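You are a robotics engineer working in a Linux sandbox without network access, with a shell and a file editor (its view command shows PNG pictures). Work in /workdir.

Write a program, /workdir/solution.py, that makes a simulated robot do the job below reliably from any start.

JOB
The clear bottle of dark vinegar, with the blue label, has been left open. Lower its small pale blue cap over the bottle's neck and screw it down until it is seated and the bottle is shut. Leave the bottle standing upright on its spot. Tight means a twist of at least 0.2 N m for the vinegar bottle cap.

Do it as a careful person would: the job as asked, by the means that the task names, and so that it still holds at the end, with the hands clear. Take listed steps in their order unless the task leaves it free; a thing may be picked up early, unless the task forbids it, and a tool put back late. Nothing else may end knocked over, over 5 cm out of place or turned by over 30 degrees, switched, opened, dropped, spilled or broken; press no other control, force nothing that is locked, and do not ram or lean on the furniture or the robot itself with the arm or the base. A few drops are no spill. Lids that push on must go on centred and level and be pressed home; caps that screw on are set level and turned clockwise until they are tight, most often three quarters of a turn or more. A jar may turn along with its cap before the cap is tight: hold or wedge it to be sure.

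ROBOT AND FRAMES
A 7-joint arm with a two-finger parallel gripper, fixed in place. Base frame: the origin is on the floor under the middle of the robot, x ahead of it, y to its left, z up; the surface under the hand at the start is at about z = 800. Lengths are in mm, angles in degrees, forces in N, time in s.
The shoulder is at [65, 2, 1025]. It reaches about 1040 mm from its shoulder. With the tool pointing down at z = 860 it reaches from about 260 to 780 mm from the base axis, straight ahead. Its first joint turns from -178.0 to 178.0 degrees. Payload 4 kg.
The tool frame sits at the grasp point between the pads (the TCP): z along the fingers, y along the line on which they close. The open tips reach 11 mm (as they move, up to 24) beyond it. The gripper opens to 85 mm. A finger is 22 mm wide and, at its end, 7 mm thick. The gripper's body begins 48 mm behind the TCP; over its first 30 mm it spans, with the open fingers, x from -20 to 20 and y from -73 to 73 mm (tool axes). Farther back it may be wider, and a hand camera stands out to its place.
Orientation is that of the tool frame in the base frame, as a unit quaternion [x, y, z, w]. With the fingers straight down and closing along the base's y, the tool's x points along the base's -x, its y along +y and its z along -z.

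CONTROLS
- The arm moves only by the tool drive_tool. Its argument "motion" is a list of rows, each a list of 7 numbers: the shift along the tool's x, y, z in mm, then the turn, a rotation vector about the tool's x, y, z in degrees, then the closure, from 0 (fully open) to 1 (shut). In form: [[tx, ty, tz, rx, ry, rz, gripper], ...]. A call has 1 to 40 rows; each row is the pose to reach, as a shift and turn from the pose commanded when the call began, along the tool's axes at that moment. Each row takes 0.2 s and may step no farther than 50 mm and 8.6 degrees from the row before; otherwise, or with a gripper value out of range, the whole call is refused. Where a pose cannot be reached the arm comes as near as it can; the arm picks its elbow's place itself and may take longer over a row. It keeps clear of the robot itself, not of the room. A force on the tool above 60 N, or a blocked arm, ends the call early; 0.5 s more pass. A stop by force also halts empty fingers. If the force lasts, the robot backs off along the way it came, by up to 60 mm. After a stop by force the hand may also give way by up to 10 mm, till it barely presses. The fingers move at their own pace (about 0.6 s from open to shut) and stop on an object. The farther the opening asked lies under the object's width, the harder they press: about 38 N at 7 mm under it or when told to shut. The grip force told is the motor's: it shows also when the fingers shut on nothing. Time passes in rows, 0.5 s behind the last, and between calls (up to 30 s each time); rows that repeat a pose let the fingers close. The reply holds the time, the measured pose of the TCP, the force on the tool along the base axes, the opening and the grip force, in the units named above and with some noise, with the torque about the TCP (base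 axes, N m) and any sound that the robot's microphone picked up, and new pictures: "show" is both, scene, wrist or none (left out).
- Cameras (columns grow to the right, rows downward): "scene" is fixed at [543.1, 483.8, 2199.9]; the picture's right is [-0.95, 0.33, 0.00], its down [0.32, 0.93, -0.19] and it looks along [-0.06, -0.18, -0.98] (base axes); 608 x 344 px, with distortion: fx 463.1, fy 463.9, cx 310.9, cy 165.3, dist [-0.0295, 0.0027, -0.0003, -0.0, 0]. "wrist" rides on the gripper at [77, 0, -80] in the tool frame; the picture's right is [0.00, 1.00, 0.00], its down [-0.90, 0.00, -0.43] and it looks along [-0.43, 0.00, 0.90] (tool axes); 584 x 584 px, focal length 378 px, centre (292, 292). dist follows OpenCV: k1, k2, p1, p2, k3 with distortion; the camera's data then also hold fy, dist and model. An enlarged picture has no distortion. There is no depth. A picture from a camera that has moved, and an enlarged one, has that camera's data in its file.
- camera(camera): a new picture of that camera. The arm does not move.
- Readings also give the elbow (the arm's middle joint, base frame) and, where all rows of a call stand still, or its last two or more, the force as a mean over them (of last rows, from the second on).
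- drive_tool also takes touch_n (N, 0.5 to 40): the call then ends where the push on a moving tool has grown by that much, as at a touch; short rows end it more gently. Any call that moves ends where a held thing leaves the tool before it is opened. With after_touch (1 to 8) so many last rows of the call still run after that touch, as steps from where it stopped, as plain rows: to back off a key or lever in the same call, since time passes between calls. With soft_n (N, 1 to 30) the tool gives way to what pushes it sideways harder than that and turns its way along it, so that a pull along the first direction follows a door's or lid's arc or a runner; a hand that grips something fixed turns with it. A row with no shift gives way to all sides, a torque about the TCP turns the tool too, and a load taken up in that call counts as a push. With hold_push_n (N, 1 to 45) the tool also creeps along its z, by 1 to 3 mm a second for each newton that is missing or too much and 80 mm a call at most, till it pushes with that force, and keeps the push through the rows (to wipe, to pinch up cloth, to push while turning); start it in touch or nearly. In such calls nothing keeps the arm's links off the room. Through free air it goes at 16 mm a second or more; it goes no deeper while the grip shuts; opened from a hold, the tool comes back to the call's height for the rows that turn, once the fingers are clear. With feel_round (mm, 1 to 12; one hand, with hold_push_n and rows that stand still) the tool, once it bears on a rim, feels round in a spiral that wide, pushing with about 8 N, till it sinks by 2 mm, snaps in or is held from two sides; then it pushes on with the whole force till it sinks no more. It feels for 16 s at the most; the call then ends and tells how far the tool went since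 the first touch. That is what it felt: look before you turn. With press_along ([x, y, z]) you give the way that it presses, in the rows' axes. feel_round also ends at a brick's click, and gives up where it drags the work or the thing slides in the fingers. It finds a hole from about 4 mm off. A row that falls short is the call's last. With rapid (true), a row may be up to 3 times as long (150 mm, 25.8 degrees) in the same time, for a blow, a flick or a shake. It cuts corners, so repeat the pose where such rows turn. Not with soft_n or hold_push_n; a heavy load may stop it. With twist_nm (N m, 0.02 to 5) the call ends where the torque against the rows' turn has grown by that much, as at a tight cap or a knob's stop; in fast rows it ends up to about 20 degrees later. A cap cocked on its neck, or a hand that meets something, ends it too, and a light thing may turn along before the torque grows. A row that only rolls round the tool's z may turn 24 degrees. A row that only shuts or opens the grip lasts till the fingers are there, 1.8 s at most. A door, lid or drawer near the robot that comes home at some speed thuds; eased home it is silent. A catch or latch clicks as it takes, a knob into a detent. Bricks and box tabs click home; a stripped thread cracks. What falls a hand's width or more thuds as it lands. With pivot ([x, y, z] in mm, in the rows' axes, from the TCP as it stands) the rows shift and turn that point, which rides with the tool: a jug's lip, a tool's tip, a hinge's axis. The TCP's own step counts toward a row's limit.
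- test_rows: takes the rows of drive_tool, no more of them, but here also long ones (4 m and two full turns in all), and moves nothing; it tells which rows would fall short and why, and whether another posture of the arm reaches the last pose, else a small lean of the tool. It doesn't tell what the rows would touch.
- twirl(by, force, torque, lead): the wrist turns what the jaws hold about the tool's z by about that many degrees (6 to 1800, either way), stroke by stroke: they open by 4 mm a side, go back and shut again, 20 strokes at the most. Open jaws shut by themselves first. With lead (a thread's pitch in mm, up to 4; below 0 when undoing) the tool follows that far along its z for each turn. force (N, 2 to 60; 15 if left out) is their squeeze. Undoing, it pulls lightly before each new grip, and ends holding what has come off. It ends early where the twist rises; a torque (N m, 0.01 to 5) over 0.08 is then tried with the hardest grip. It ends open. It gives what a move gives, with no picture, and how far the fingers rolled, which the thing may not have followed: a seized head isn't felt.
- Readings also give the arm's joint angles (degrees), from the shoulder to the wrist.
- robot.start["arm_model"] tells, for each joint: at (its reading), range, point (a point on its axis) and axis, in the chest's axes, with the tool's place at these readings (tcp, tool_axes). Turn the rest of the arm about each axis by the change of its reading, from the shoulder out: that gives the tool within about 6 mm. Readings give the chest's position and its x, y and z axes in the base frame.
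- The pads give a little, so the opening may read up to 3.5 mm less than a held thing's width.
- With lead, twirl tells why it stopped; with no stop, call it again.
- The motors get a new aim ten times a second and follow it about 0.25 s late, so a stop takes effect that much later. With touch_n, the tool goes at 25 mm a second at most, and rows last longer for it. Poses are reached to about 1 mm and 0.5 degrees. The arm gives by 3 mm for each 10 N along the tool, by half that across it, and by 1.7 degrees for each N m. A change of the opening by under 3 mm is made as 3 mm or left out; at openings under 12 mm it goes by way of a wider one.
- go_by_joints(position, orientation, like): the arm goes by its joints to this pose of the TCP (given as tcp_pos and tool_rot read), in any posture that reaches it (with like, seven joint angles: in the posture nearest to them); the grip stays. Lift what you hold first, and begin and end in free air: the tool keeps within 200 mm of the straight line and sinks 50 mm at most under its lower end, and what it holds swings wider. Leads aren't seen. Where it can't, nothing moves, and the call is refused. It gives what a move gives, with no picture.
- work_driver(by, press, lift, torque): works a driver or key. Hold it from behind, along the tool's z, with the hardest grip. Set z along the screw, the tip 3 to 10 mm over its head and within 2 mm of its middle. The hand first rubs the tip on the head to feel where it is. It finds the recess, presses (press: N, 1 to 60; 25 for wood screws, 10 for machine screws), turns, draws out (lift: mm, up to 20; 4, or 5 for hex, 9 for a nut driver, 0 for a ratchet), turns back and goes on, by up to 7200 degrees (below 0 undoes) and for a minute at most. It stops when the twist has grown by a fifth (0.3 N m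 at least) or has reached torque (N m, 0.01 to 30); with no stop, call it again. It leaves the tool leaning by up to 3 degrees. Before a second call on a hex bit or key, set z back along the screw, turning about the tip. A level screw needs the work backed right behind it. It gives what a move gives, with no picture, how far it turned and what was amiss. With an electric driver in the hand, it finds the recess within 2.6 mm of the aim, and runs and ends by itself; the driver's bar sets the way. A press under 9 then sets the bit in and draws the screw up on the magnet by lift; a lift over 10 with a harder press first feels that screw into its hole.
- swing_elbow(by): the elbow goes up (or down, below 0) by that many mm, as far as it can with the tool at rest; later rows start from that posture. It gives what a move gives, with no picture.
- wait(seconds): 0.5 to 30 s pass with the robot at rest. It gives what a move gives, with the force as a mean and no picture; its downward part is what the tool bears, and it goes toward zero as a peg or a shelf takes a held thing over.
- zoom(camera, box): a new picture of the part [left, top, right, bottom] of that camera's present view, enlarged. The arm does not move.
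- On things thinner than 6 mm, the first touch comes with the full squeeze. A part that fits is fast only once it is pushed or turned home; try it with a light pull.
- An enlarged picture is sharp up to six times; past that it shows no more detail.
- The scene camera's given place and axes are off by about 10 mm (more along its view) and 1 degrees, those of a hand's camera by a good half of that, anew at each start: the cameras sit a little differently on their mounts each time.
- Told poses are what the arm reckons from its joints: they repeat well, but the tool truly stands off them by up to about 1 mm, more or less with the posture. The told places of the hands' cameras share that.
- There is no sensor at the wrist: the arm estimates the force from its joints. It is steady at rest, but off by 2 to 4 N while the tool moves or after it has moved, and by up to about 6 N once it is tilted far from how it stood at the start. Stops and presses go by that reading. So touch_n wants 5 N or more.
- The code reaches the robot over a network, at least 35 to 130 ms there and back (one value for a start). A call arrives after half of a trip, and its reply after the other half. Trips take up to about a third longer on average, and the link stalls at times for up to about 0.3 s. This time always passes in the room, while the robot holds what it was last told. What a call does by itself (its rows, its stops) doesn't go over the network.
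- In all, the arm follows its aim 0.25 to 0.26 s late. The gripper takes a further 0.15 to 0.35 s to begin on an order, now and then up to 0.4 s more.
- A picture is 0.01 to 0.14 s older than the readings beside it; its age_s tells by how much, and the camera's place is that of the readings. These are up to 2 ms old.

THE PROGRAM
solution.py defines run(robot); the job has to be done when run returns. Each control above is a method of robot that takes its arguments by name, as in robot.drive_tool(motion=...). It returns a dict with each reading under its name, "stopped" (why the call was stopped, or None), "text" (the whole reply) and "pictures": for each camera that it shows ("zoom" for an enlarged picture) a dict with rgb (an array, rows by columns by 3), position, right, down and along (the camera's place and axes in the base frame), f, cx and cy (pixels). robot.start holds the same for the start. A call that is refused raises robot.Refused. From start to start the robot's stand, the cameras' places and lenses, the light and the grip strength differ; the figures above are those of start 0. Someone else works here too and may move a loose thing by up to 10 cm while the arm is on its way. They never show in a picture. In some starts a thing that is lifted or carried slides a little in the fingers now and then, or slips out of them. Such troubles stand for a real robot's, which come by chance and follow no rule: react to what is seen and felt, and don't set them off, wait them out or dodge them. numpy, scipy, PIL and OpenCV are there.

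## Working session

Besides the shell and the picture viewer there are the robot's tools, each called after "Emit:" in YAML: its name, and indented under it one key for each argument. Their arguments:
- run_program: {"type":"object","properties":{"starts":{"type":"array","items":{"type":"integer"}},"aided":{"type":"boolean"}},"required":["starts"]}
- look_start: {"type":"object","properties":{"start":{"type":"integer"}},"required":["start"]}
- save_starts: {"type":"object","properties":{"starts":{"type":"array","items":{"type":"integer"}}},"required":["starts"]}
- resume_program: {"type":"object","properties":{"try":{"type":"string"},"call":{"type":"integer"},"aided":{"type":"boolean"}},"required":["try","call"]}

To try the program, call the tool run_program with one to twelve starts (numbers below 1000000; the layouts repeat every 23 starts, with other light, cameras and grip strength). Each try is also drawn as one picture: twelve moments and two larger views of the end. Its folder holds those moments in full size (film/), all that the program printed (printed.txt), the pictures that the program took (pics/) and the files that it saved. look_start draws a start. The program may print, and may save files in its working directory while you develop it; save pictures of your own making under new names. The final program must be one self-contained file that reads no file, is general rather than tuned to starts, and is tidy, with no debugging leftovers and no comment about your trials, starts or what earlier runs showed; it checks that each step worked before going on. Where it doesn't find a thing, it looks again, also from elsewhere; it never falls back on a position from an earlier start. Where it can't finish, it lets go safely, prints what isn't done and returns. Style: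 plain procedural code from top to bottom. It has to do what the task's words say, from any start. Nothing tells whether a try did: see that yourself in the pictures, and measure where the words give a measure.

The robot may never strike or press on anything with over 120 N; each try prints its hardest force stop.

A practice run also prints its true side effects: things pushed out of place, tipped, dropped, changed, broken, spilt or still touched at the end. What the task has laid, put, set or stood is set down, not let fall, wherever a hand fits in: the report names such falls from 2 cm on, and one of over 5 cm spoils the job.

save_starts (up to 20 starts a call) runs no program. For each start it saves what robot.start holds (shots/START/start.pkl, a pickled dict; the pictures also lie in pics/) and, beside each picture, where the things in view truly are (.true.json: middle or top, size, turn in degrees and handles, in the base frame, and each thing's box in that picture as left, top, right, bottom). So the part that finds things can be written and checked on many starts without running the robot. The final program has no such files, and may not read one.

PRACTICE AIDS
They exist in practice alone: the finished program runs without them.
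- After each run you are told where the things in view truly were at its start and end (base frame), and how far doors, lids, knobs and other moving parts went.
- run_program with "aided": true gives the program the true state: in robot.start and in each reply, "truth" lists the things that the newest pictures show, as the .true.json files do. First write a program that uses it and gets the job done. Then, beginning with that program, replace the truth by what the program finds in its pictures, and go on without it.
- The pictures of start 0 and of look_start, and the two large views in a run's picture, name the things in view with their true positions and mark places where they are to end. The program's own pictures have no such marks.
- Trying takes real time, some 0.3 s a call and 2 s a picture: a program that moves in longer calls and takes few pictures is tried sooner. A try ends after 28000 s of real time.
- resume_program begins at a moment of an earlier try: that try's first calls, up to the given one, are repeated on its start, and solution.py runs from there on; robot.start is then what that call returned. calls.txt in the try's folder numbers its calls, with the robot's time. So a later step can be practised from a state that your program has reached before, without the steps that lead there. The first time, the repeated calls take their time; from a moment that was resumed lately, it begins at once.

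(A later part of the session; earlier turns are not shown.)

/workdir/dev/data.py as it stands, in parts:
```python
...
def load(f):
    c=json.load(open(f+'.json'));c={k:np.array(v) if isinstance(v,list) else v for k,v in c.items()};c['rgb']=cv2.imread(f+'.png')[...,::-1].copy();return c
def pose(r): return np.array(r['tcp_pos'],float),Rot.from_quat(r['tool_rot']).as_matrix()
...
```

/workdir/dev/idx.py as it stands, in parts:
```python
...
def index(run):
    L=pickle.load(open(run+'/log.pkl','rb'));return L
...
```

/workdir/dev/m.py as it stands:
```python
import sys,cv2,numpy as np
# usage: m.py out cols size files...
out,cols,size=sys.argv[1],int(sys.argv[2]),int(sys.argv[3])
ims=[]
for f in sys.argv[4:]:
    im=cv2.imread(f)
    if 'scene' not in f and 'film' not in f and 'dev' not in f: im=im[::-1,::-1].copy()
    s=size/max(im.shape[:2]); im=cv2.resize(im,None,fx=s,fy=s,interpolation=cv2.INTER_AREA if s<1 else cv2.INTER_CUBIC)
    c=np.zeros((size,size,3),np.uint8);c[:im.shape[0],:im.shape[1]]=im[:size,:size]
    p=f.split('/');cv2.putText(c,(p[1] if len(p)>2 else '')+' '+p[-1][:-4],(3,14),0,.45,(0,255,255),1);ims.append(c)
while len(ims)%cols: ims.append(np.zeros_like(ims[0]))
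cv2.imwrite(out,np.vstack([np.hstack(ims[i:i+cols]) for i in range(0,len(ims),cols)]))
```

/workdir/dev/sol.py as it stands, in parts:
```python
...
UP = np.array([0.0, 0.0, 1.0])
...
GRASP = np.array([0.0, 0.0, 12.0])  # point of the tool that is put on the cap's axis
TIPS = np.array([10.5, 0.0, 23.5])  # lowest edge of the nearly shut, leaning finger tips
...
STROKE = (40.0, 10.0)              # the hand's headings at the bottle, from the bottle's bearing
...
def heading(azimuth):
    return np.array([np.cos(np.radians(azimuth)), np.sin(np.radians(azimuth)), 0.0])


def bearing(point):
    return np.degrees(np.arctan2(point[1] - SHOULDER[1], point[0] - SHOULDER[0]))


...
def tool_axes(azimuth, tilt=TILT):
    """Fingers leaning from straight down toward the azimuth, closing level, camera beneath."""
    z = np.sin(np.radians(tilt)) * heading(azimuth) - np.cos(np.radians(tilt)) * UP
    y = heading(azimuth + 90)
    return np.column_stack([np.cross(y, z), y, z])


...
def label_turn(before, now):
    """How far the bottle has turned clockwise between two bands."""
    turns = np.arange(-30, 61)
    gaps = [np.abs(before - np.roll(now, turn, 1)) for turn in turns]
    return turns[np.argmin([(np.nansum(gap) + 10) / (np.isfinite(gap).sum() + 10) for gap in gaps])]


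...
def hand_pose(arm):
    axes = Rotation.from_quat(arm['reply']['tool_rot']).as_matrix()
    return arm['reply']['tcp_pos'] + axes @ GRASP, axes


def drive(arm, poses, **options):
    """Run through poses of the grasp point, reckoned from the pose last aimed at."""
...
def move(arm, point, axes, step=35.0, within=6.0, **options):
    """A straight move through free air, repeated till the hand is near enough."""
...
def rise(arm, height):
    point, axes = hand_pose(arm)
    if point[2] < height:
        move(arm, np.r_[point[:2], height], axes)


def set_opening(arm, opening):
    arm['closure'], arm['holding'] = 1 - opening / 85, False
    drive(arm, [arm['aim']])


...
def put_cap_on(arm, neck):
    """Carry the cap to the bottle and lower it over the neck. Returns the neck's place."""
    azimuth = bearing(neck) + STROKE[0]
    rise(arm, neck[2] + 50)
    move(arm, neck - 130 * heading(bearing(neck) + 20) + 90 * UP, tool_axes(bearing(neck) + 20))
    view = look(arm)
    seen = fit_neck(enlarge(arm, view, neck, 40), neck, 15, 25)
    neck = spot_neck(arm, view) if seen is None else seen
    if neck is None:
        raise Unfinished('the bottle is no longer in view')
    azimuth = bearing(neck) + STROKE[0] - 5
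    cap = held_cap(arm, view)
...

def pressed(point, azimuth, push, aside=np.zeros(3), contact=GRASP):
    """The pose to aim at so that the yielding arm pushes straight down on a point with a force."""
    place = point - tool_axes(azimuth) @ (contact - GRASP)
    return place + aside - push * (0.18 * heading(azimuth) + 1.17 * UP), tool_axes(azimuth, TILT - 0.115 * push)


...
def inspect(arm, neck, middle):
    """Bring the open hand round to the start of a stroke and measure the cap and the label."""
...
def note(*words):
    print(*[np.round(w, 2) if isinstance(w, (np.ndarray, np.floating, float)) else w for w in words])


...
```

```bash
cd /workdir; for r in 006 008 009; do echo == $r; grep -n hold_push runs/${r}_start2/solution.py | cut -c1-260; head -c 1800 runs/${r}_start2/printed.txt; done
```

```text
== 006
35:    if 'hold_push_n' in kw: kw['press_along']=(-up).tolist()
42:        r=robot.drive_tool(motion=[[0,0,0,0,0,0,1]]*6,hold_push_n=15,press_along=(-up).tolist());st(r,'press')
43:        r=turn(robot,r,-30,1,3,hold_push_n=15,twist_nm=.4,show='wrist' if k%3==0 else 'none');st(r,'turn ')
press t 32.1 G [593.4 584.9 998.1] az 85.0/40.3 F [-1.5, 0.1, 15.0] T [-0.27, 0.17, -0.08] op 34.8  | cap [[593.0, 584.0, 993.0], -59.0, 0] bot [[593.0, 585.0, 899.0], -32.0, 0] 
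turn  t 34.7 G [594.  585.8 997.5] az 54.6/40.9 F [-0.9, -1.3, 14.8] T [-0.2, 0.17, -0.03] op 34.8  | cap [[594.0, 585.0, 992.0], -89.0, 0] bot [[593.0, 585.0, 899.0], -32.0, 0] 
clock: 34.7
tcp_pos: [589.4, 579.4, 1006.6]
tool_rot: [-0.436, 0.829, 0.158, 0.312]
contact_force: [-0.9, -1.3, 14.8]
torque: [-0.2, 0.17, -0.03]
opening: 34.8
gripper_force: 36.2
joint angles: [45.0, 42.6, -0.1, 64.8, -11.6, 32.7, -162.1]
elbow: [265.0, 198.0, 1334.1]
joints allow a turn about the tool's z of: [40.0, -360.0]
chest position: [-0.3, -0.3, 1024.8]
chest axes: [[1.0, 0.0, 0.0003], [0.0, 1.0, 0.0003], [-0.0003, -0.0003, 1.0]]
wait  t 35.8 G [594.1 585.8 997.5] az 54.6/40.9 F [-1.0, -1.4, 14.9] T [-0.21, 0.11, -0.03] op 34.8  | cap [[594.0, 585.0, 992.0], -89.0, 0] bot [[593.0, 585.0, 899.0], -32.0, 0] 
relax t 36.6 G [594.  585.8 997.4] az 54.4/41.0 F [0.6, 0.2, 11.3] T [0.0, 0.08, -0.04] op 34.8  | cap [[593.0, 585.0, 992.0], -89.0, 0] bot [[593.0, 585.0, 899.0], -32.0, 0] 
grip  t 41.7 G [593.4 584.3 997.3] az 85.3/39.8 F [-1.4, 0.1, -1.1] T [-0.06, 0.07, -0.05] op 35.2  | cap [[594.0, 585.0, 992.0], -90.0, 0] bot [[594.0, 585.0, 899.0], -32.0, 0] 
press t 43.5 G [593.4 584.4 997.2] az 85.2/40.5 F [-3.1, -2.4, 13.9] T [-0.16, 0.26, -0.05] op 35.2  | cap [[594.0, 586.0, 992.0], -90.0, 0] bot [[594.0, 585.0, 899.0], -32.0, 0] 
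turn  t 46.0 G [593.7 586.2 997.1] az 55.3/40.8 F [-2.3, -2.4, 14.8] T [0.17, 0.37, 0.01] op 34.8  | cap [[594.0, 587.0, 992.0], -120.0, 0] bot [[594.0, 586.0, 899.0], -32.0, 1] 
wait  t 47.1 G [593.5 586.2 997. ] az 55.3/40.8 F [-2.0, -2.2, 14.8] T [0.14, 0.35, -0.01] op 34.8  | cap== 008
45:    if 'hold_push_n' in kw: kw['press_along']=(-up).tolist()
51:    if 'hold_push_n' in kw: kw['press_along']=(-up).tolist()
{'at': [53.77, 3.32, -0.86, 86.75, 0.06, 89.92, 125.37], 'range': [[-175.0, 175.0], [-126.0, 126.0], [-175.0, 175.0], [2.0, 145.0], [-175.0, 175.0], [-117.0, 117.0], [-175.0, 175.0]], 'point': [[60.0, 0.0, -128.4], [64.3, -3.2, 0.0], [76.7, 2.9, 210.0], [78.7, 16.4, 420.1], [194.1, 190.0, 419.8], [255.3, 276.5, 419.7], [255.2, 276.6, 252.2]], 'axis': [[0.0, 0.0, 1.0], [-0.8067, 0.591, 0.0], [-0.0342, -0.0466, -0.9983], [-0.8155, 0.5788, 0.0009], [-0.5788, -0.8155, 0.0012], [-0.8155, 0.5788, -0.0002], [-0.0003, 0.0, 1.0]], 'slides': [False, False, False, False, False, False, False], 'tcp': [255.2, 276.6, 110.2], 'tool_axes': [[-1.0, 0.0, -0.0003], [0.0, 1.0, 0.0], [0.0003, 0.0, -1.0]]}
== 009
45:    if 'hold_push_n' in kw: kw['press_along']=(-up).tolist()
51:    if 'hold_push_n' in kw: kw['press_along']=(-up).tolist()
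63:        r=shift(robot,r,[0,0,0],1,n=5,hold=10,hold_push_n=F);st(r,'press')
66:        r=turn(robot,r,-4,1,1,hold=3,hold_push_n=45);st(r,'turn ')
68:        r=shift(robot,r,[0,0,0],1,n=5,hold=10,hold_push_n=F);st(r,'relax')
open  G 593.6 587.2 996.0 az 74.8/40.0/-0.2 F -0.7 0.5 0.6 T -0.08 0.01 -0.18 e 29 -43  | c 593 587 990 y23 t0 | b 593 587 899 y-59 t0 rel 82.0 
grip  G 593.5 587.1 995.7 az 74.9/40.0/-0.0 F -0.2 0.2 0.7 T -0.08 0.08 -0.09 e -9 -27  | c 594 587 990 y23 t0 | b 594 587 899 y-59 t0 rel 82.0 
press G 593.3 587.1 995.8 az 75.2/40.4/0.2 F -1.2 -1.0 10.0 T -0.23 0.39 -0.06 e -11 -2  | c 593 587 990 y23 t0 | b 593 587 899 y-59 t0 rel 82.0 
press G 593.7 587.9 995.8 az 75.1/41.3/-0.0 F -3.8 -2.7 19.5 T -0.08 0.36 -0.07 e 16 19  | c 594 588 990 y23 t0 | b 594 588 899 y-59 t0 rel 82.0 
press G 594.2 588.8 996.1 az 74.5/42.0/-0.5 F -4.4 -3.8 30.0 T -0.23 0.38 -0.08 e 14 15  | c 595 589 990 y22 t1 | b 594 588 899 y-59 t1 rel 81.0 
press G 595.9 590.7 995.4 az 74.0/43.1/-0.9 F -1.8 -1.3 1.9 T 0.01 0.02 -0.15 e 61 48 stopped in row 15: the arm was blocked;  | c 596 591 990 y22 t1 | b 595 589 900 y-59 t1 rel 81.0 
press G 597.3 595.9 991.4 az 73.7/46.7/-1.3 F -3.2 -2.6 3.7 T -0.15 0.12 -0.18 e 69 49 stopped in row 15: the arm was blocked;  | c 598 596 991 y22 t3 | b 596 592 900 y-60 t3 rel 82.0 
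press G 596.3 599.4 986.0 az 73.9/49.7/-1.6 F -1.8 -2.7 2.7 T 0.03 0.12 -0.06 e 36 89 stopped in row 15: the arm was blocked ( | c 596 598 991 y22 t3 | b 595 593 900 y-60 t3 rel 82.0 
clock: 210.9
tcp_pos: [593.8, 590.6, 993.8]
tool_rot: [-0.558, 0.715, 0.246, 0.34]
contact_force: [-1.8, -2.7, 2.7]
mean force: [-9.74, -8.51, 32.92]
torque: [0.03, 0.13, -0.05]
opening: 36.0
gripper_force: 35.7
joint angles: [30.7, 47.3, -14.8, 66.3, -34.8, 30.1, -116.2]
elbow: [328.0, 152.2, 1310.9]
joints allow a turn about the tool's z of: [70.0, -350.0]
chest position: [-0.1, -0.0, 1024.8]
chest axes: [[1.0, 0.0, 0.0001], [0.0, 1.0, 0.0001], [-0.0001, -0.0001, 1.0]]
stops so far: 5
stopped in row 15: the arm 
```

```bash
cd /workdir/dev; cat kin.py | head -50; cat data.py; cat > an4.py <<'E'
from data import *;from sol import *
np.set_printoptions(suppress=True,linewidth=200,precision=2)
M=pickle.load(open('../shots/1/start.pkl','rb'))['arm_model']
def jac(q):
    P=np.array(M['point'],float);A=np.array(M['axis'],float);t=np.array(M['tcp'],float)
    for i in range(7):
        R=Rotation.from_rotvec(A[i]*(q[i]-M['at'][i]),degrees=True)
        P[i+1:]=P[i]+R.apply(P[i+1:]-P[i]) if i<6 else P[i+1:]
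        if i<6:A[i+1:]=R.apply(A[i+1:])
        t=P[i]+R.apply(t-P[i])
    return np.vstack([np.cross(A,(t-P)/1000).T,A.T])
def samples(run):
    L=pickle.load(open(f'../runs/{run}/log.pkl','rb'));out=[];aim=None;prev=None
    for i,(n,kw,r) in enumerate(L):
        if 'tcp_pos' not in r:continue
        p,R=pose(r)
        if n=='drive_tool' and aim is not None and not r['stopped']:
            row=np.array(kw['motion'][-1]);piv=np.array(kw.get('pivot',[0,0,0]))
            Rn=aim[1]@Rotation.from_rotvec(row[3:6],degrees=True).as_matrix()
            aim=(aim[0]+aim[1]@(piv+row[:3])-Rn@piv,Rn)
        else: aim=(p,R)
        d=np.r_[(p-aim[0])/1000,Rotation.from_matrix(R@aim[1].T).as_rotvec()]
        out.append((i+1,d,np.r_[r['contact_force'],r['torque']],np.array(r['joint angles'])))
    return out
if __name__=='__main__':
    for i,d,w,q in samples(sys.argv[1])[:int(sys.argv[2])]: print(i,d[:3]*1000,np.degrees(d[3:]),w)
E
OMP_NUM_THREADS=1 python3 an4.py 016_start1 50
```

```text
import pickle,numpy as np,sys
sys.path.insert(0,'dev')
from lib import *
from scipy.optimize import least_squares
d=pickle.load(open('shots/2/start.pkl','rb'));M=d['arm_model'];ch=np.array(d['chest position'])
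def fk(q):
    R=np.eye(3);t=np.zeros(3);pts=[]
    for i in range(7):
        a=np.array(M['axis'][i]);a/=np.linalg.norm(a);p=np.array(M['point'][i])
        pts.append(R@p+t+ch)
        Ri=Rot.from_rotvec(a*np.radians(q[i]-M['at'][i])).as_matrix()
        t=t+R@(p-Ri@p);R=R@Ri
    return R@np.array(M['tcp'])+t+ch,R@np.array(M['tool_axes']).T,pts
def ik(p,R,q0,w=.01):
    def f(q):
        a,b,_=fk(q);return np.r_[a-p,3*Rot.from_matrix(b@R.T).as_rotvec(degrees=True),w*(q-q0)]
    s=least_squares(f,q0);return s.x,np.linalg.norm(s.fun[:6])
if __name__=='__main__':
    for s in range(0,40,3):
        e=pickle.load(open(f'shots/{s}/start.pkl','rb'));print(s,e['joint angles'],e['tool_rot'])
    for B in ([628,549,992],[558,619,992]):
      for tilt in (35,40,45):
        print(B,tilt)
        q=np.array([45,40,0,65,0,40,-180.])
        for az in range(45,101,10):
            R=frame(az,tilt);q,e=ik(np.array(B)-12*R[:,2],R,q);print(' ',az,np.round(q),round(e,1),np.round(fk(q)[2][3]))
import sys;sys.path.insert(0,'/workdir/dev')
import json,cv2,numpy as np,pickle,glob,os
from scipy.spatial.transform import Rotation as Rot
def load(f):
    c=json.load(open(f+'.json'));c={k:np.array(v) if isinstance(v,list) else v for k,v in c.items()};c['rgb']=cv2.imread(f+'.png')[...,::-1].copy();return c
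def pose(r): return np.array(r['tcp_pos'],float),Rot.from_quat(r['tool_rot']).as_matrix()
def truth(r,name):
    for x in r.get('truth') or []:
        if x['name']==name: return x
NAMES='far mid midz near1 near1z near2 near2z over app120 app120z app50 app50z app0 app0z grip lift up carry ab1 ab1z ab2 ab2z ab3 on onz open'.split()
S=[0,1,3,4,5,6,7,8,9,10,11,12]
def run14(s):
    d=f'/workdir/runs/014_start{s}';L=pickle.load(open(d+'/log.pkl','rb'))
    fs=[f[:-4] for f in sorted(glob.glob(d+'/pics/*.png')) if 'scene' not in f][1:]
    out={};i=0;last=None
    for tag,n,kw,r in L:
        if 'tcp_pos' in r:last=r
        if n=='zoom' or kw.get('show') in('wrist','both'):
            c=load(fs[i]);c['r']=last;out[NAMES[i]]=c;i+=1
    return out
if __name__=='__main__':
    for s in (0,6):
        D=run14(s)
        for k,c in D.items():
            p,R=pose(c['r']);print(s,k,np.round(R.T@(c['position']-p),2),np.round(R.T@c['along'],4),c['f'],c['cx'],c['cy'],c['r']['opening']) if k in NAMES[:12] else 0
    print(truth(D['far']['r'],'vinegar bottle'),truth(D['far']['r'],'vinegar bottle cap'))
    print(D['far']['r']['text'])
1 [0. 0. 0.] [0. 0. 0.] [-0.4   0.7  -0.9   0.22  0.21  0.02]
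3 [-0.1   0.1   0.13] [-0.33 -0.13 -0.13] [-0.1   1.   -0.3   0.12  0.1   0.06]
4 [-0.1   0.1  -0.07] [-0.33 -0.13 -0.13] [-0.3   0.9   0.    0.09  0.07  0.03]
5 [-0.51  0.45  0.08] [-0.03 -0.13 -0.4 ] [-0.2   1.9  -0.2   0.11  0.    0.  ]
6 [ 0.56 -0.37 -0.07] [-0.23  0.02 -0.1 ] [-0.7   2.1   0.1  -0.12  0.    0.04]
7 [ 0.34 -0.09  0.17] [-0.36  0.11 -0.34] [0.   2.5  0.   0.04 0.04 0.13]
8 [0.34 0.09 0.57] [-0.43  0.13 -0.17] [-0.7   2.9   1.   -0.03 -0.09 -0.04]
9 [0.29 0.67 6.05] [ 0.21 -0.29 -0.3 ] [-0.4   3.4   5.4   0.02 -0.03 -0.04]
10 [ 0.06  1.66 13.94] [ 1.   -0.7  -0.26] [ 0.    3.6  12.4   0.    0.14  0.03]
11 [ 0.06  3.33 24.99] [ 1.47 -0.96 -0.15] [-0.1   4.4  21.7   0.21  0.24 -0.04]
12 [-0.23  2.73 24.99] [ 1.45 -0.93 -0.22] [-0.5   3.3  21.7   0.18  0.23 -0.05]
13 [-0.2   1.77 25.29] [ 1.22 -0.85 -0.2 ] [-1.3   1.2  21.1   0.14  0.2   0.02]
14 [-0.21  1.45 25.29] [ 1.22 -0.85 -0.2 ] [-1.2   1.3  21.1   0.16  0.21  0.02]
16 [ 0.06  1.67 20.76] [ 0.98 -0.68  0.04] [-2.    0.3  16.7   0.15  0.05  0.02]
17 [0.04 0.5  0.24] [-0.51  0.19 -0.08] [ 0.5   0.8  -0.3   0.02  0.06 -0.01]
18 [0.04 0.5  0.34] [-0.36 -0.02 -0.06] [ 0.4   0.8  -0.3   0.02  0.05 -0.02]
19 [-0.67  0.57 -0.13] [-0.41 -0.3  -0.26] [ 0.4   2.4  -1.4  -0.13  0.19  0.01]
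20 [ 0.01  0.3  -0.01] [-0.29 -0.04 -0.53] [ 0.8   0.1  -0.7   0.24  0.36  0.09]
22 [-0.41 -0.03  0.47] [-0.29 -0.04 -0.53] [ 0.3   2.4  -0.2  -0.05  0.18 -0.02]
23 [-0.51  0.17 -0.03] [-0.29 -0.04 -0.53] [ 0.2   2.6  -0.1   0.01  0.16  0.06]
24 [ 0.12 -0.13  0.16] [-0.07 -0.28 -0.37] [ 0.5   1.3  -1.3   0.1   0.2   0.04]
25 [ 0.31  0.69 -0.14] [-0.3  -0.05 -0.3 ] [ 0.6   2.   -1.1   0.06  0.23  0.03]
26 [ 0.4   0.31 -0.24] [-0.52  0.19 -0.22] [ 0.6   1.8  -1.    0.    0.34  0.01]
27 [0.61 0.19 0.36] [-0.5   0.16 -0.15] [ 0.7   2.    0.7  -0.03  0.32  0.14]
28 [0.36 0.86 5.84] [ 0.14 -0.31 -0.14] [0.6  2.3  5.4  0.13 0.34 0.18]
29 [ 0.24  1.85 13.73] [ 0.93 -0.88 -0.14] [ 0.8   3.2  12.    0.2   0.32  0.14]
30 [-0.16  3.3  25.19] [ 1.82 -1.04 -0.09] [ 0.2   4.1  20.6   0.39  0.25  0.05]
31 [-0.54  2.85 25.19] [ 1.82 -1.04 -0.09] [-0.2   3.4  20.8   0.35  0.22  0.03]
32 [-0.57  2.15 25.18] [ 1.74 -0.96 -0.06] [-1.8   2.2  20.8   0.3   0.23  0.01]
33 [ 0.02  2.03 25.28] [ 1.59 -0.96 -0.06] [-1.6   0.7  20.9   0.28  0.22  0.04]
35 [ 0.5   1.56 20.35] [ 1.09 -1.07 -0.07] [-1.6   2.2  17.5   0.08  0.19 -0.06]
36 [0.3  0.12 0.33] [-0.21 -0.33 -0.41] [ 0.2   2.5  -1.5  -0.01  0.24 -0.16]
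37 [0.3  0.12 0.33] [-0.21 -0.33 -0.41] [ 0.3   2.8  -1.6  -0.04  0.25 -0.18]
38 [-0.37 -0.66  0.23] [-0.19 -0.29 -0.32] [ 0.5   1.9  -1.8  -0.03  0.25  0.06]
39 [ 0.34  0.22 -0.01] [-0.17 -0.25 -0.23] [-0.2   2.   -1.8   0.11  0.21 -0.02]
41 [-0.3   0.02  0.14] [-0.22 -0.3  -0.33] [ 0.    1.   -1.4   0.13  0.01  0.07]
42 [-0.4   0.02 -0.06] [-0.22 -0.3  -0.33] [ 0.1   1.   -1.4   0.13  0.01  0.08]
43 [ 0.32  0.08 -0.08] [-0.16 -0.05 -0.09] [ 0.3   1.3  -2.    0.18  0.2   0.17]
44 [-0.2  -0.24  0.41] [-0.29 -0.17 -0.23] [-0.3   1.7  -2.1   0.09  0.08  0.  ]
45 [0.09 0.23 0.09] [-0.43 -0.28 -0.37] [-0.2   2.6  -2.2  -0.01  0.16  0.  ]
46 [ 0.48  0.71 -0.42] [-0.56 -0.4  -0.52] [ 0.    2.5  -2.2  -0.01  0.19  0.02]
47 [ 0.75 -0.2   0.17] [-0.14 -0.01 -0.22] [-0.1   2.9  -1.8  -0.03  0.05 -0.11]
48 [ 0.29 -0.05  0.27] [-0.07 -0.09 -0.24] [-0.4   2.5  -0.6   0.03  0.07  0.11]
49 [0.28 0.6  5.75] [ 0.32 -0.3  -0.22] [ 0.1   2.8   4.6  -0.03  0.03  0.11]
50 [ 0.3   1.64 13.64] [ 0.97 -0.55 -0.13] [ 0.1   3.5  11.7   0.02  0.14  0.15]
51 [ 0.27  2.84 24.91] [ 1.72 -0.99 -0.01] [ 0.2   4.2  20.5   0.16  0.15  0.06]
52 [ 0.12  2.14 24.9 ] [ 1.57 -0.99 -0.01] [-0.1   2.7  21.1   0.1   0.19  0.08]
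53 [-0.1   1.52 24.89] [ 1.54 -0.96 -0.08] [-0.8   1.4  21.2   0.05  0.18  0.09]
54 [-0.12  1.   24.89] [ 1.54 -0.96 -0.08] [-0.7   1.4  21.4   0.05  0.2   0.1 ]
56 [ 0.03  0.86 20.14] [ 1.06 -1.12 -0.27] [-1.9   0.2  15.6   0.18  0.28  0.18]
```

```bash
cd /workdir/dev; cat > an5.py <<'E'
from an4 import *
D=[]
for run in ('015_start1','016_start1','017_start1'):
    s=samples(run);base=None
    for i,d,w,q in s:
        if abs(d[2])<0.001: base=(d,w)
        elif w[2]>4 and base is not None: D.append((d,w,jac(q),base,run,i))
print(len(D))
sc=np.array([1,1,1,8,8,8.])
def res(x,sub):
    out=[]
    for d,w,J,b,*_ in D:
        C=J@np.diag(np.exp(x[:7]))@J.T
        wp=np.linalg.solve(C,d-(b[0] if sub else 0))
        out.append((wp-(w-(b[1] if sub else 0)))*sc)
    return np.array(out)
for sub in (0,1):
    s=least_squares(lambda x:np.r_[res(x,sub).ravel(),.5*(x+np.log(500))],np.full(7,-np.log(500.)),loss='soft_l1')
    print(sub,1/np.exp(s.x),res(s.x,sub).mean(0),res(s.x,sub).std(0))
    for k in (30,40,60,80,100):
        d,w,J,b,run,i=D[k];C=J@np.diag(np.exp(s.x))@J.T
        r=Rotation.from_quat([x for x in pickle.load(open(f'../runs/{run}/log.pkl','rb'))][i-1][2]['tool_rot']).as_matrix()
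        lever=r@TIPS/1000;W=np.r_[0,0,1,np.cross(lever,[0,0,1])];e=C@W;e[:3]+=np.cross(e[3:],lever)
        az=np.degrees(np.arctan2(r[1,2],r[0,2]));B=np.array([heading(az),heading(az+90),UP])
        print(run,i,round(az),np.round(B@e[:3]*1000,3),np.round(np.degrees(B@e[3:]),3).tolist())
E
OMP_NUM_THREADS=1 python3 an5.py
```

```text
84
0 [  0.62   0.17   9.26   5.43 984.13   0.23   3.69] [  0.3   -2.65 -19.18  -1.37  -0.8   -0.39] [1.12 1.28 5.03 1.4  0.84 0.9 ]
016_start1 70 86 [ 157.91 -214.69 3710.39] [-207.678, -206.783, -14.396]
017_start1 22 90 [ 147.8  -221.51 3658.68] [-221.755, -186.171, -13.413]
017_start1 63 64 [ 296.01 -163.07 3920.31] [-72.5, -304.292, -14.271]
017_start1 143 90 [ 151.66 -226.64 3748.84] [-227.342, -186.166, -13.971]Traceback (most recent call last):
  File "/workdir/dev/an5.py", line 21, in <module>
    d,w,J,b,run,i=D[k];C=J@np.diag(np.exp(s.x))@J.T
                  ~^^^
IndexError: list index out of range
```

```bash
cd /workdir/dev; cat > an5.py <<'E'
from an4 import *
from scipy.optimize import minimize
D=[]
for run in ('015_start1','016_start1','017_start1'):
    s=samples(run);base=None
    for i,d,w,q in s:
        if abs(d[2])<0.001: base=(d,w)
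        elif w[2]>4 and base is not None: D.append((d,w,jac(q),base,run,i))
Sw=np.diag([1.2,1.2,1.2,.12,.12,.1])**2;Sd=np.diag([3e-4]*3+[.003]*3)**2
def nll(x,sub,show=0):
    t=0;R=[]
    for d,w,J,b,*_ in D:
        C=J@np.diag(np.exp(x))@J.T
        r=d-sub*b[0]-C@(w-sub*b[1]);S=C@Sw@C.T+Sd
        t+=r@np.linalg.solve(S,r)+np.linalg.slogdet(S)[1];R.append(np.r_[r[:3]*1000,np.degrees(r[3:])])
    if show:print(np.mean(R,0),np.std(R,0))
    return t+((x+np.log(500))**2).sum()*.5
for sub in (0,1):
    s=minimize(nll,np.full(7,-np.log(500.)),args=(sub,))
    print(sub,1/np.exp(s.x),s.fun);nll(s.x,sub,1)
    for k in (3,20,30,40,50,60,80):
        d,w,J,b,run,i=D[k];C=J@np.diag(np.exp(s.x))@J.T
        r=Rotation.from_quat([x for x in pickle.load(open(f'../runs/{run}/log.pkl','rb'))][i-1][2]['tool_rot']).as_matrix()
        lever=r@TIPS/1000;W=np.r_[0,0,1,np.cross(lever,[0,0,1])];e=C@W;e[:3]+=np.cross(e[3:],lever)
        az=np.degrees(np.arctan2(r[1,2],r[0,2]));B=np.array([heading(az),heading(az+90),UP])
        print(run,i,round(az),np.round(B@e[:3]*1000,3),np.round(np.degrees(B@e[3:]),3).tolist())
E
OMP_NUM_THREADS=1 python3 an5.py
```

```text
0 [5991.37  575.75 1460.6  2179.12  757.43  529.63   32.59] -5777.403640744431
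[-0.09 -0.12 -0.14 -0.08  0.08  0.06] [0.52 0.67 1.04 0.22 0.27 0.21]
015_start1 60 61 [ 0.21 -0.06  1.25] [-0.015, -0.107, -0.006]
016_start1 32 85 [ 0.15 -0.06  1.22] [-0.06, -0.081, -0.004]
016_start1 70 86 [ 0.15 -0.05  1.22] [-0.061, -0.081, -0.004]
017_start1 22 90 [ 0.15 -0.06  1.2 ] [-0.066, -0.075, -0.003]
017_start1 53 90 [ 0.15 -0.05  1.22] [-0.067, -0.075, -0.003]
017_start1 63 64 [ 0.18 -0.06  1.28] [-0.023, -0.107, -0.006]
017_start1 143 90 [ 0.15 -0.05  1.23] [-0.067, -0.076, -0.003]
1 [8965.77  600.56 1712.69 2161.34  438.88  716.27   43.2 ] -5534.049569336017
[-0.1  -0.12 -0.14  0.12  0.03  0.27] [0.53 0.63 0.97 0.24 0.26 0.22]
015_start1 60 61 [ 0.2  -0.03  1.2 ] [-0.009, -0.102, -0.006]
016_start1 32 85 [ 0.17 -0.02  1.19] [-0.051, -0.083, -0.004]
016_start1 70 86 [ 0.17 -0.02  1.19] [-0.052, -0.082, -0.004]
017_start1 22 90 [ 0.17 -0.02  1.18] [-0.056, -0.078, -0.002]
017_start1 53 90 [ 0.17 -0.02  1.19] [-0.057, -0.078, -0.002]
017_start1 63 64 [ 0.17 -0.02  1.22] [-0.016, -0.102, -0.005]
017_start1 143 90 [ 0.17 -0.02  1.21] [-0.058, -0.078, -0.002]
```

```bash
cd /workdir; python3 - <<'E'
s=open('dev/sol.py').read()
a=s.index('def pressed(');b=s.index('def load(')
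s=s[:a]+'''def pressed(point, azimuth, push, contact=GRASP, aside=np.zeros(3)):
    """The pose to aim at so that the yielding arm pushes straight down on a point with a force."""
    sag = Rotation.from_rotvec(0.1 * push * heading(bearing(point) + 90), degrees=True)
    axes = sag.as_matrix() @ tool_axes(azimuth)
    place = point + push * (aside - 0.14 * heading(bearing(point) + 25) - 1.2 * UP)
    return place - axes @ (contact - GRASP), axes


'''+s[b:]
s=s.replace('''    azimuth = bearing(neck) + STROKE[0]
    rise(arm, neck[2] + 50)''','''    rise(arm, neck[2] + 50)''')
open('dev/sol.py','w').write(s)
E
cat > dev/exp.py <<'E'

def state(arm,top,az,foot,m0):
    p,R=hand_pose(arm);tip=p+R@(TIPS-GRASP);f,m=load(arm,foot)
    return f,m-m0,tip-top,np.degrees(R[2,1]),np.degrees(np.arccos(-R[2,2]))-40,arm['reply']['opening']
def run(robot):
    arm = {'robot': robot, 'reply': robot.start, 'closure': 1-47/85, 'holding': False,
           'mounts': {'wrist': np.array([7.38,-1.51,8.32,.47,.44,-.19]), 'scene': np.zeros(6)}}
    neck=np.array([557.35,619.01,998.29]);middle=np.array([557.06,616.59,989.59])
    first, last = bearing(neck) + np.array(STROKE)
    middle,band=inspect(arm,neck,middle)
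    for N,turn in ((52,14),(52,10),(52,10)):
        top=middle+13.5*UP;foot=top-203*UP;az=first-10
        rise(arm,top[2]+26)
        set_opening(arm,20)
        p,a=pressed(top,az,0,TIPS)
        move(arm,p+4*UP,a,within=.5);arm['aim']=p+4*UP,a
        m0=load(arm,foot)[1];note('free',m0)
        for n in ((0,5,10,10),(16,22,22,22)):
            drive(arm,[pressed(top,az,k,TIPS) for k in n]);note('press',*state(arm,top,az,foot,m0))
        poses=[pressed(top,az,n,TIPS) for n in np.linspace(22,N,6)[1:]]
        poses+=[pressed(top,az-t,N,TIPS) for t in np.arange(0,turn+.1,2)]
        poses+=[pressed(top,az-turn,n,TIPS) for n in [N,*np.linspace(N,22,6)[1:],22]]
        drive(arm,poses);note('turned',*state(arm,top,az,foot,m0))
        drive(arm,[pressed(top,az-turn,n,TIPS) for n in (15,8,2,-4,-4)])
        set_opening(arm,47)
        move(arm,hand_pose(arm)[0],tool_axes(first))
        middle,now=inspect(arm,neck,middle);note('after',middle-neck,label_turn(band,now))
E
cat dev/sol.py dev/exp.py dev/wrap.py > solution.py
```

```text
(no output)
```

Emit:
resume_program:
  try: "015_start1"
  call: 106
  aided: true

```text
start 1: the program ran to its end; ended at 226 s after 42 calls; force stops 0; side effects: none; picture: runs/018_start1/film.png
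truly, at the start (base frame, mm): vinegar bottle middle [558.0, 619.0, 899.0], turned -31.0 degrees; glass wok lid middle [189.0, 374.0, 839.0], turned -45.0 degrees
truly, at the end (base frame, mm): vinegar bottle middle [557.0, 617.0, 899.0], turned -48.0 degrees; vinegar bottle cap middle [557.0, 617.0, 990.0], turned 13.0 degrees; salt jar lid middle [489.0, 659.0, 896.0], turned to -0.0 degrees (shut 0.0, open 85.0); oil jug lid middle [426.0, 717.0, 962.0], turned to -0.0 degrees (shut 0.0, open 85.0); glass salt jar middle [477.0, 659.0, 845.0], turned -179.0 degrees; large soup bowl middle [589.0, 484.0, 855.0], turned 105.0 degrees; glass oil jug middle [416.0, 713.0, 877.0], turned -160.0 degrees; white china plate middle [591.0, 486.0, 823.0], turned -41.0 degrees; white china plate middle [593.0, 488.0, 817.0], turned 55.0 degrees; steel plate middle [594.0, 489.0, 812.0], turned -45.0 degrees; piece of raw pork middle [444.0, 448.0, 824.0]; small rice bowl middle [443.0, 445.0, 828.0], turned -65.0 degrees; sugar jar lid middle [361.0, 793.0, 896.0], turned to -0.0 degrees (shut 0.0, open 85.0); glass sugar jar middle [349.0, 790.0, 845.0], turned -167.0 degrees; dish soap pump middle [301.0, 842.0, 1042.0], slid to -0.0 (shut 0.0, open 16.0); leek middle [477.0, 316.0, 829.0], turned -45.0 degrees
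truly, parts that move: salt jar lid turns from 0 (shut) to 85 (open) degrees: -0 at the start, -0 to -0 on the way, -0 at the end; oil jug lid turns from 0 (shut) to 85 (open) degrees: -0 at the start, -0 to -0 on the way, -0 at the end; sugar jar lid turns from 0 (shut) to 85 (open) degrees: -0 at the start, -0 to -0 on the way, -0 at the end; dish soap pump slides from 0 (shut) to 16 (open) mm: -0 at the start, -0 to -0 on the way, -0 at the end
```

```bash
cd /workdir; grep -v ' cap ' runs/018_start1/notes.txt | cut -c1-190; cat runs/018_start1/printed.txt
```

```text
9 free [-0.31  0.01 -0.09] c[557 616 990 y31 t0] b[557 616 899 y-47 t0]
10 press 8.7 [ 0.25 -0.17  0.14] [ 1.03  0.36 -0.07] -0.01 -0.12 20.4 c[557 616 990 y31 t0] b[557 616 899 y-47 t0]
11 press 20.4 [0.1  0.07 0.2 ] [ 1.06  0.23 -0.28] -0.09 -0.19 20.4 c[557 616 990 y31 t0] b[557 616 899 y-47 t0]
12 turned 19.8 [-0.11 -0.02  0.  ] [ 2.2   1.18 -0.66] -0.26 -0.07 22.5 c[557 616 990 y25 t0] b[557 616 899 y-47 t0]
17 after [-0.29 -2.65 -8.29] 0 c[557 616 990 y25 t0] b[557 616 899 y-47 t0]
22 free [-0.33  0.42  0.  ] c[557 616 990 y25 t0] b[557 616 899 y-47 t0]
23 press 10.9 [-0.17 -0.24 -0.11] [ 0.12  0.22 -0.12] 0.03 0.23 19.9 c[557 616 990 y25 t0] b[557 616 899 y-47 t0]
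24 press 22.7 [ 0.31 -0.39  0.01] [ 0.29  0.28 -0.43] 0.01 0.13 20.4 c[557 616 990 y25 t0] b[557 616 899 y-47 t0]
25 turned 21.8 [ 0.17 -0.2   0.08] [ 0.66  0.35 -0.33] 0.35 0.16 21.2 c[557 617 990 y16 t0] b[557 617 899 y-48 t0]
30 after [-0.35 -2.69 -8.54] 1 c[557 617 990 y16 t0] b[557 617 899 y-48 t0]
34 free [-0.22  0.23 -0.07] c[557 617 990 y16 t0] b[557 617 899 y-48 t0]
35 press 9.3 [0.19 0.02 0.11] [-0.06 -0.04  0.1 ] 0.11 -0.03 20.4 c[557 617 990 y16 t0] b[557 617 899 y-48 t0]
36 press 21.3 [ 0.63 -0.09  0.22] [ 0.16 -0.   -0.12] 0.25 -0.19 20.8 c[557 617 990 y16 t0] b[557 617 899 y-48 t0]
37 turned 18.9 [-0.52  0.08  0.11] [ 1.72  0.65 -0.18] 0.2 0.14 21.2 c[557 617 990 y13 t0] b[557 617 899 y-48 t0]
42 after [-0.4  -2.62 -8.41] 1 c[557 617 990 y13 t0] b[557 617 899 y-48 t0]
```

```bash
cd /workdir; ls runs/018_start1/pics | head -30; ls runs/015_start1/pics | tail -30; python3 dev/m.py dev/v.png 3 580 $(ls runs/015_start1/pics/*wrist.png | tail -6)
```

```text
134_wrist.json
134_wrist.png
151_wrist.json
151_wrist.png
166_wrist.json
166_wrist.png
179_wrist.json
179_wrist.png
019_wrist.json
019_wrist.png
025_wrist.json
025_wrist.png
026_zoom.json
026_zoom.png
029_wrist.json
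029_wrist.png
030_zoom.json
030_zoom.png
040_wrist.json
040_wrist.png
048_wrist.json
048_wrist.png
057_wrist.json
057_wrist.png
066_wrist.json
066_wrist.png
078_wrist.json
078_wrist.png
087_wrist.json
087_wrist.png
096_wrist.json
096_wrist.png
106_wrist.json
106_wrist.png
118_wrist.json
118_wrist.png
130_wrist.json
130_wrist.png
```

View /workdir/dev/v.png

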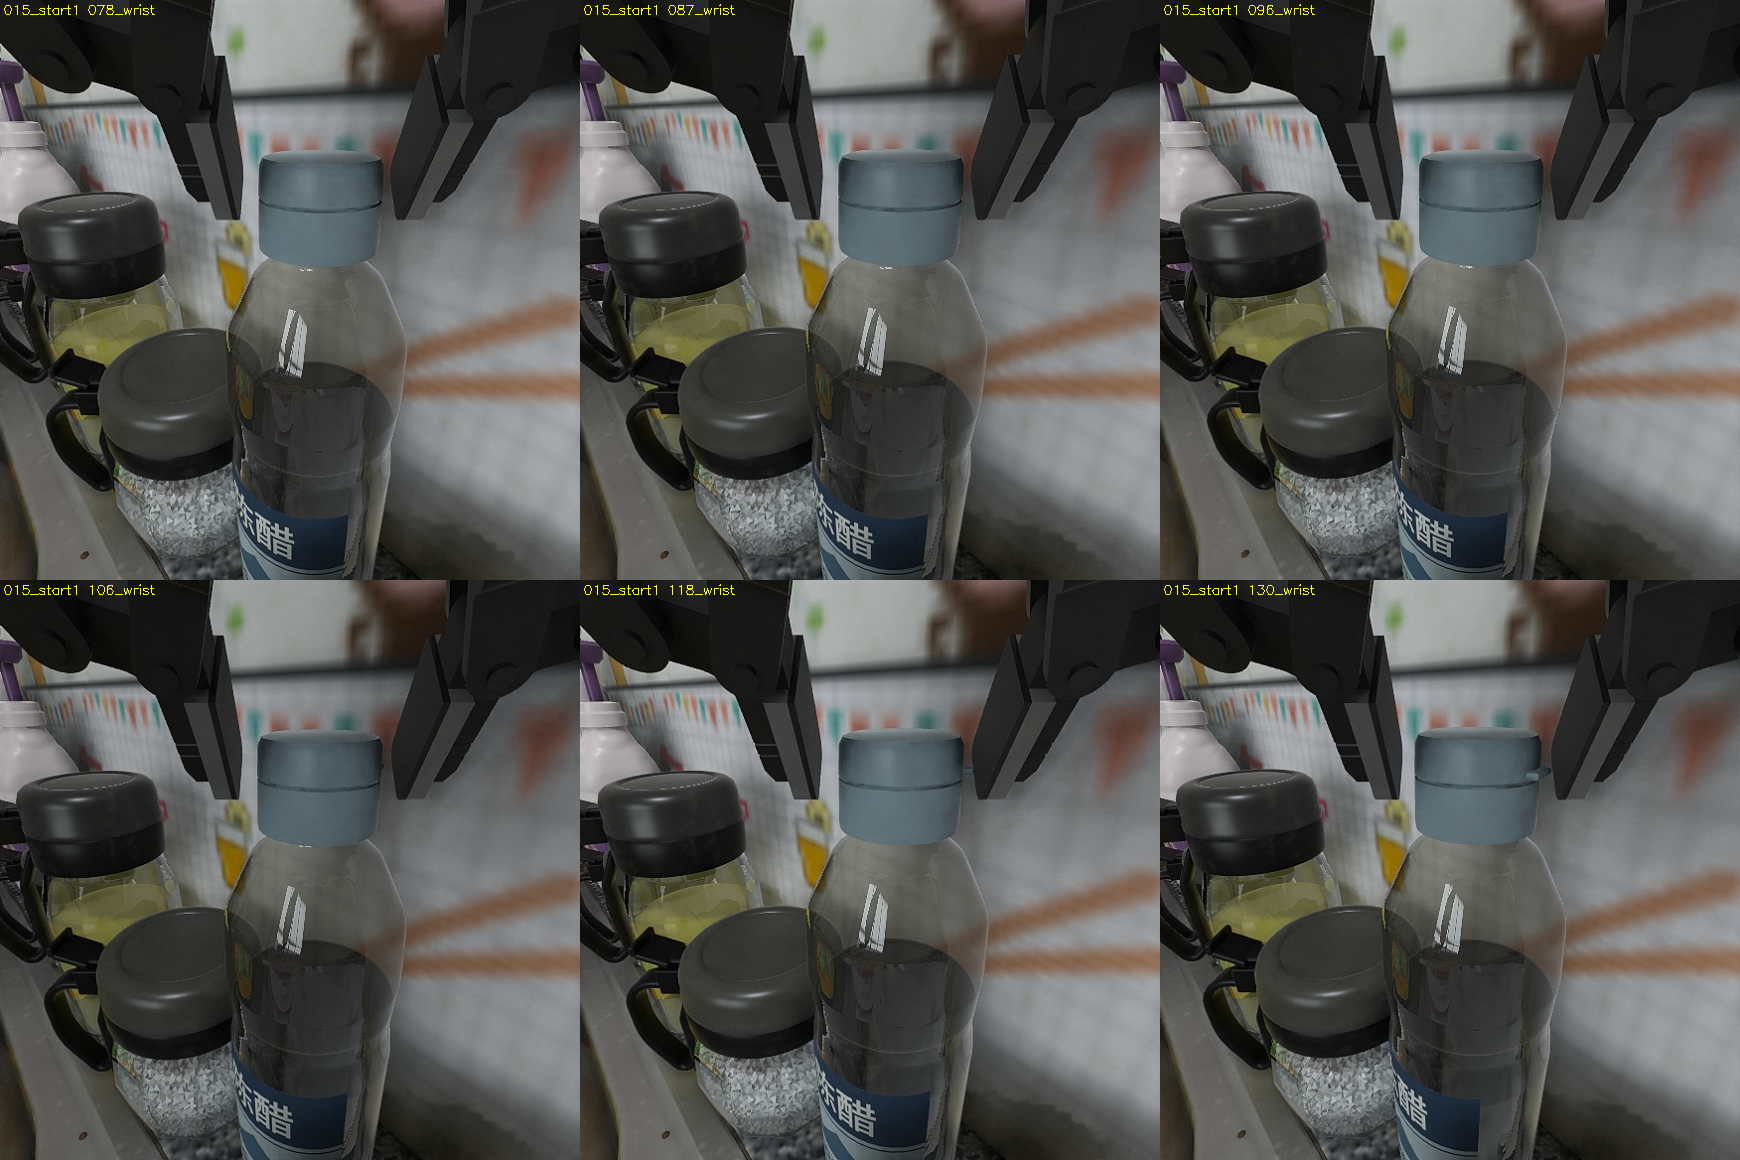

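```bash
cd /workdir; grep -v ' cap ' runs/015_start1/notes.txt | cut -c1-170; grep ' cap ' runs/015_start1/notes.txt | cut -c1-150 | head -30; cat runs/015_start1/calls.txt | awk '{printf "%s:%s:%s ", $1,$2,substr($4,1,2)}'
```

```text
3 mount [ 7.38 -1.51  8.32  0.47  0.44 -0.19] 0.64 0.91 c[382 212 831 y-45 t0] b[558 619 899 y-31 t0]
4 neck [558.2  618.28 998.6 ] 0.6 0.97 c[382 212 831 y-45 t0] b[558 619 899 y-31 t0]
22 neck [557.62 618.66 998.28] 0.77 0.98 c[517 496 1083 y-76 t1] b[558 619 899 y-31 t0]
25 neck [557.35 619.01 998.29] 0.61 0.97 c[558 619 1031 y-62 t1] b[558 619 899 y-31 t0]
28 over [0.09 0.27 3.16] c[558 620 1015 y-61 t1] b[558 619 899 y-31 t0]
29   ! drive_tool stopped in row 15: the force on the tool changed by as much as was asked; the commanded pose now lies on the row's line, as far along as the tool got  c
29 depth 18.16 c[558 620 993 y-62 t1] b[557 619 899 y-31 t1]
36 stroke 0 10.3 [-0.69  0.58  0.11] [ 0.31 -0.15  0.02] c[557 617 992 y-91 t0] b[557 617 899 y-31 t0]
40 after [-0.47 -1.66 -6.18] 0 c[557 617 992 y-91 t0] b[557 617 899 y-31 t0]
43 stroke 1 10.1 [-0.35  0.66  0.24] [ 0.09 -0.17 -0.2 ] c[557 617 992 y-120 t0] b[557 617 899 y-31 t0]
47 after [-0.55 -1.79 -6.33] 0 c[557 618 992 y-120 t0] b[557 618 899 y-31 t0]
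50 stroke 2 10.4 [0.11 0.03 0.11] [-0.09 -0.26 -0.25] c[557 618 992 y-150 t0] b[557 618 899 y-31 t0]
54 after [-0.52 -1.76 -6.52] 0 c[557 618 992 y-150 t0] b[557 618 899 y-31 t0]
60 stroke 3 13.3 [-0.47  0.17 -0.03] [ 0.32 -0.29  0.65] c[557 617 991 y180 t0] b[557 617 899 y-31 t0]
64 after [-0.54 -2.08 -6.81] 0 c[557 618 991 y180 t0] b[557 618 899 y-31 t0]
67 stroke 4 11.0 [-0.46  0.22  0.06] [-0.04  0.18  0.55] c[557 617 991 y150 t0] b[557 618 899 y-31 t0]
71 after [-0.7  -2.1  -7.33] 0 c[557 618 991 y150 t0] b[557 618 899 y-31 t0]
74 stroke 5 11.2 [-0.7   0.24  0.05] [ 0.09 -0.04 -0.03] c[557 617 991 y121 t0] b[557 617 899 y-31 t0]
78 after [-0.45 -1.82 -7.34] 1 c[557 618 991 y120 t0] b[557 618 899 y-31 t0]
82 stroke 6 11.3 [-0.04  0.53  0.18] [-0.14 -0.44 -0.23] c[557 617 990 y91 t0] b[557 617 899 y-31 t0]
86 after [-0.46 -1.84 -7.87] 0 c[557 617 990 y91 t0] b[557 617 899 y-31 t0]
92 stroke 7 10.9 [0.11 0.25 0.11] [ 0.6  -0.11  0.28] c[558 617 990 y61 t0] b[558 617 899 y-31 t0]
96 after [-0.18 -1.47 -8.59] 0 c[557 617 990 y61 t0] b[557 617 899 y-31 t0]
103 stroke 8 10.8 [0.19 0.69 0.19] [ 0.3  -1.09  0.28] c[558 616 990 y32 t0] b[558 616 899 y-46 t0]
107 after [-0.29 -2.42 -8.7 ] 17 c[557 616 990 y31 t0] b[557 616 899 y-47 t0]
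107 STATE [ 7.38 -1.51  8.32  0.47  0.44 -0.19] [557.35 619.01 998.29] [557.06 616.59 989.59] c[557 616 990 y31 t0] b[557 616 899 y-47 t0]
7 cap [371.4  192.51 847.37] [0.01 0.02 1.  ] 0.69 0.79 c[382 212 831 y-45 t0] b[558 619 899 y-31 t0]
11 cap [381.77 212.56 832.02] [-0. -0.  1.] 0.71 0.99 c[382 212 831 y-45 t0] b[558 619 899 y-31 t0]
14 cap [381.32 212.01 831.38] [-0. -0.  1.] 0.76 0.99 c[382 212 831 y-45 t0] b[558 619 899 y-31 t0]
16 cap [381.25 212.01 831.93] [ 0.   -0.02  1.  ] 0.75 0.92 c[382 212 831 y-45 t0] b[558 619 899 y-31 t0]
22 cap [ 516.53  496.03 1082.79] [-0.01 -0.03  1.  ] 0.65 0.86 c[517 496 1083 y-76 t1] b[558 619 899 y-31 t0]
22 cap [ 516.92  496.73 1082.04] [0.01 0.01 1.  ] 0.59 0.82 c[517 496 1083 y-76 t1] b[558 619 899 y-31 t0]
22 cap [ 518.06  501.27 1081.74] [0.07 0.2  0.98] 0.48 0.62 c[517 496 1083 y-76 t1] b[558 619 899 y-31 t0]
25 cap [ 558.09  618.29 1031.75] [ 0. -0.  1.] 0.63 0.84 c[558 619 1031 y-62 t1] b[558 619 899 y-31 t0]
25 cap [ 558.35  619.02 1031.01] [0.01 0.04 1.  ] 0.62 0.82 c[558 619 1031 y-62 t1] b[558 619 899 y-31 t0]
25 cap [ 558.68  620.09 1030.43] [0.05 0.19 0.98] 0.52 0.54 c[558 619 1031 y-62 t1] b[558 619 899 y-31 t0]
33 cap [556.85 617.5  992.26] [-0.    0.02  1.  ] 0.54 0.88 c[557 617 993 y-61 t0] b[557 617 899 y-31 t0]
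40 cap [556.88 617.36 992.11] [-0.    0.01  1.  ] 0.52 0.89 c[557 617 992 y-91 t0] b[557 617 899 y-31 t0]
47 cap [556.8  617.23 991.96] [-0.   -0.02  1.  ] 0.54 0.91 c[557 618 992 y-120 t0] b[557 618 899 y-31 t0]
54 cap [556.83 617.25 991.77] [-0.   -0.02  1.  ] 0.56 0.9 c[557 618 992 y-150 t0] b[557 618 899 y-31 t0]
64 cap [556.81 616.93 991.48] [-0.   -0.02  1.  ] 0.58 0.91 c[557 618 991 y180 t0] b[557 618 899 y-31 t0]
71 cap [556.65 616.92 990.96] [-0.   -0.02  1.  ] 0.53 0.93 c[557 618 991 y150 t0] b[557 618 899 y-31 t0]
78 cap [556.9  617.19 990.95] [-0.   -0.02  1.  ] 0.55 0.91 c[557 618 991 y120 t0] b[557 618 899 y-31 t0]
86 cap [556.9  617.17 990.42] [-0.   -0.02  1.  ] 0.55 0.89 c[557 617 990 y91 t0] b[557 617 899 y-31 t0]
96 cap [557.17 617.54 989.7 ] [-0.    0.01  1.  ] 0.5 0.9 c[557 617 990 y61 t0] b[557 617 899 y-31 t0]
107 cap [557.06 616.59 989.59] [0.   0.01 1.  ] 0.55 0.95 c[557 616 990 y31 t0] b[557 616 899 y-47 t0]
1:11.4:go 2:12.6:dr 3:12.7:ca 4:14.5:zo 5:16.0:dr 6:16.0:ca 7:16.3:zo 8:19.2:dr 9:21.0:dr 10:21.1:ca 11:21.4:zo 12:24.0:dr 13:24.1:ca 14:24.2:zo 15:26.5:dr 16:26.6:ca 17:28.5:dr 18:30.3:dr 19:32.3:dr 20:35.3:dr 21:35.4:ca 22:35.5:zo 23:39.2:dr 24:39.2:ca 25:39.3:zo 26:42.1:dr 27:43.3:dr 28:44.5:dr 29:48.2:dr 30:49.1:dr 31:50.3:dr 32:51.5:dr 33:51.6:ca 34:53.4:dr 35:54.6:dr 36:57.7:dr 37:59.1:dr 38:60.3:dr 39:62.3:dr 40:62.4:ca 41:64.0:dr 42:65.7:dr 43:68.9:dr 44:70.2:dr 45:71.4:dr 46:73.4:dr 47:73.5:ca 48:75.1:dr 49:76.8:dr 50:80.0:dr 51:81.3:dr 52:82.5:dr 53:84.5:dr 54:84.6:ca 55:86.2:dr 56:87.3:dr 57:88.5:dr 58:89.7:dr 59:90.9:dr 60:94.1:dr 61:95.4:dr 62:96.6:dr 63:98.6:dr 64:98.7:ca 65:100.4:dr 66:102.0:dr 67:105.2:dr 68:106.6:dr 69:107.8:dr 70:109.8:dr 71:109.9:ca 72:111.5:dr 73:113.2:dr 74:116.4:dr 75:117.8:dr 76:119.3:dr 77:121.5:dr 78:121.6:ca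 79:123.2:dr 80:124.4:dr 81:125.7:dr 82:128.9:dr 83:130.3:dr 84:131.5:dr 85:133.7:dr 86:133.7:ca 87:135.3:dr 88:136.5:dr 89:137.7:dr 90:138.8:dr 91:140.7:dr 92:143.9:dr 93:145.3:dr 94:146.4:dr 95:148.4:dr 96:148.5:ca 97:150.2:dr 98:151.4:dr 99:152.6:dr 100:153.8:dr 101:154.9:dr 102:156.7:dr 103:159.9:dr 104:161.3:dr 105:162.5:dr 106:164.7:dr 107:164.8:ca 
```

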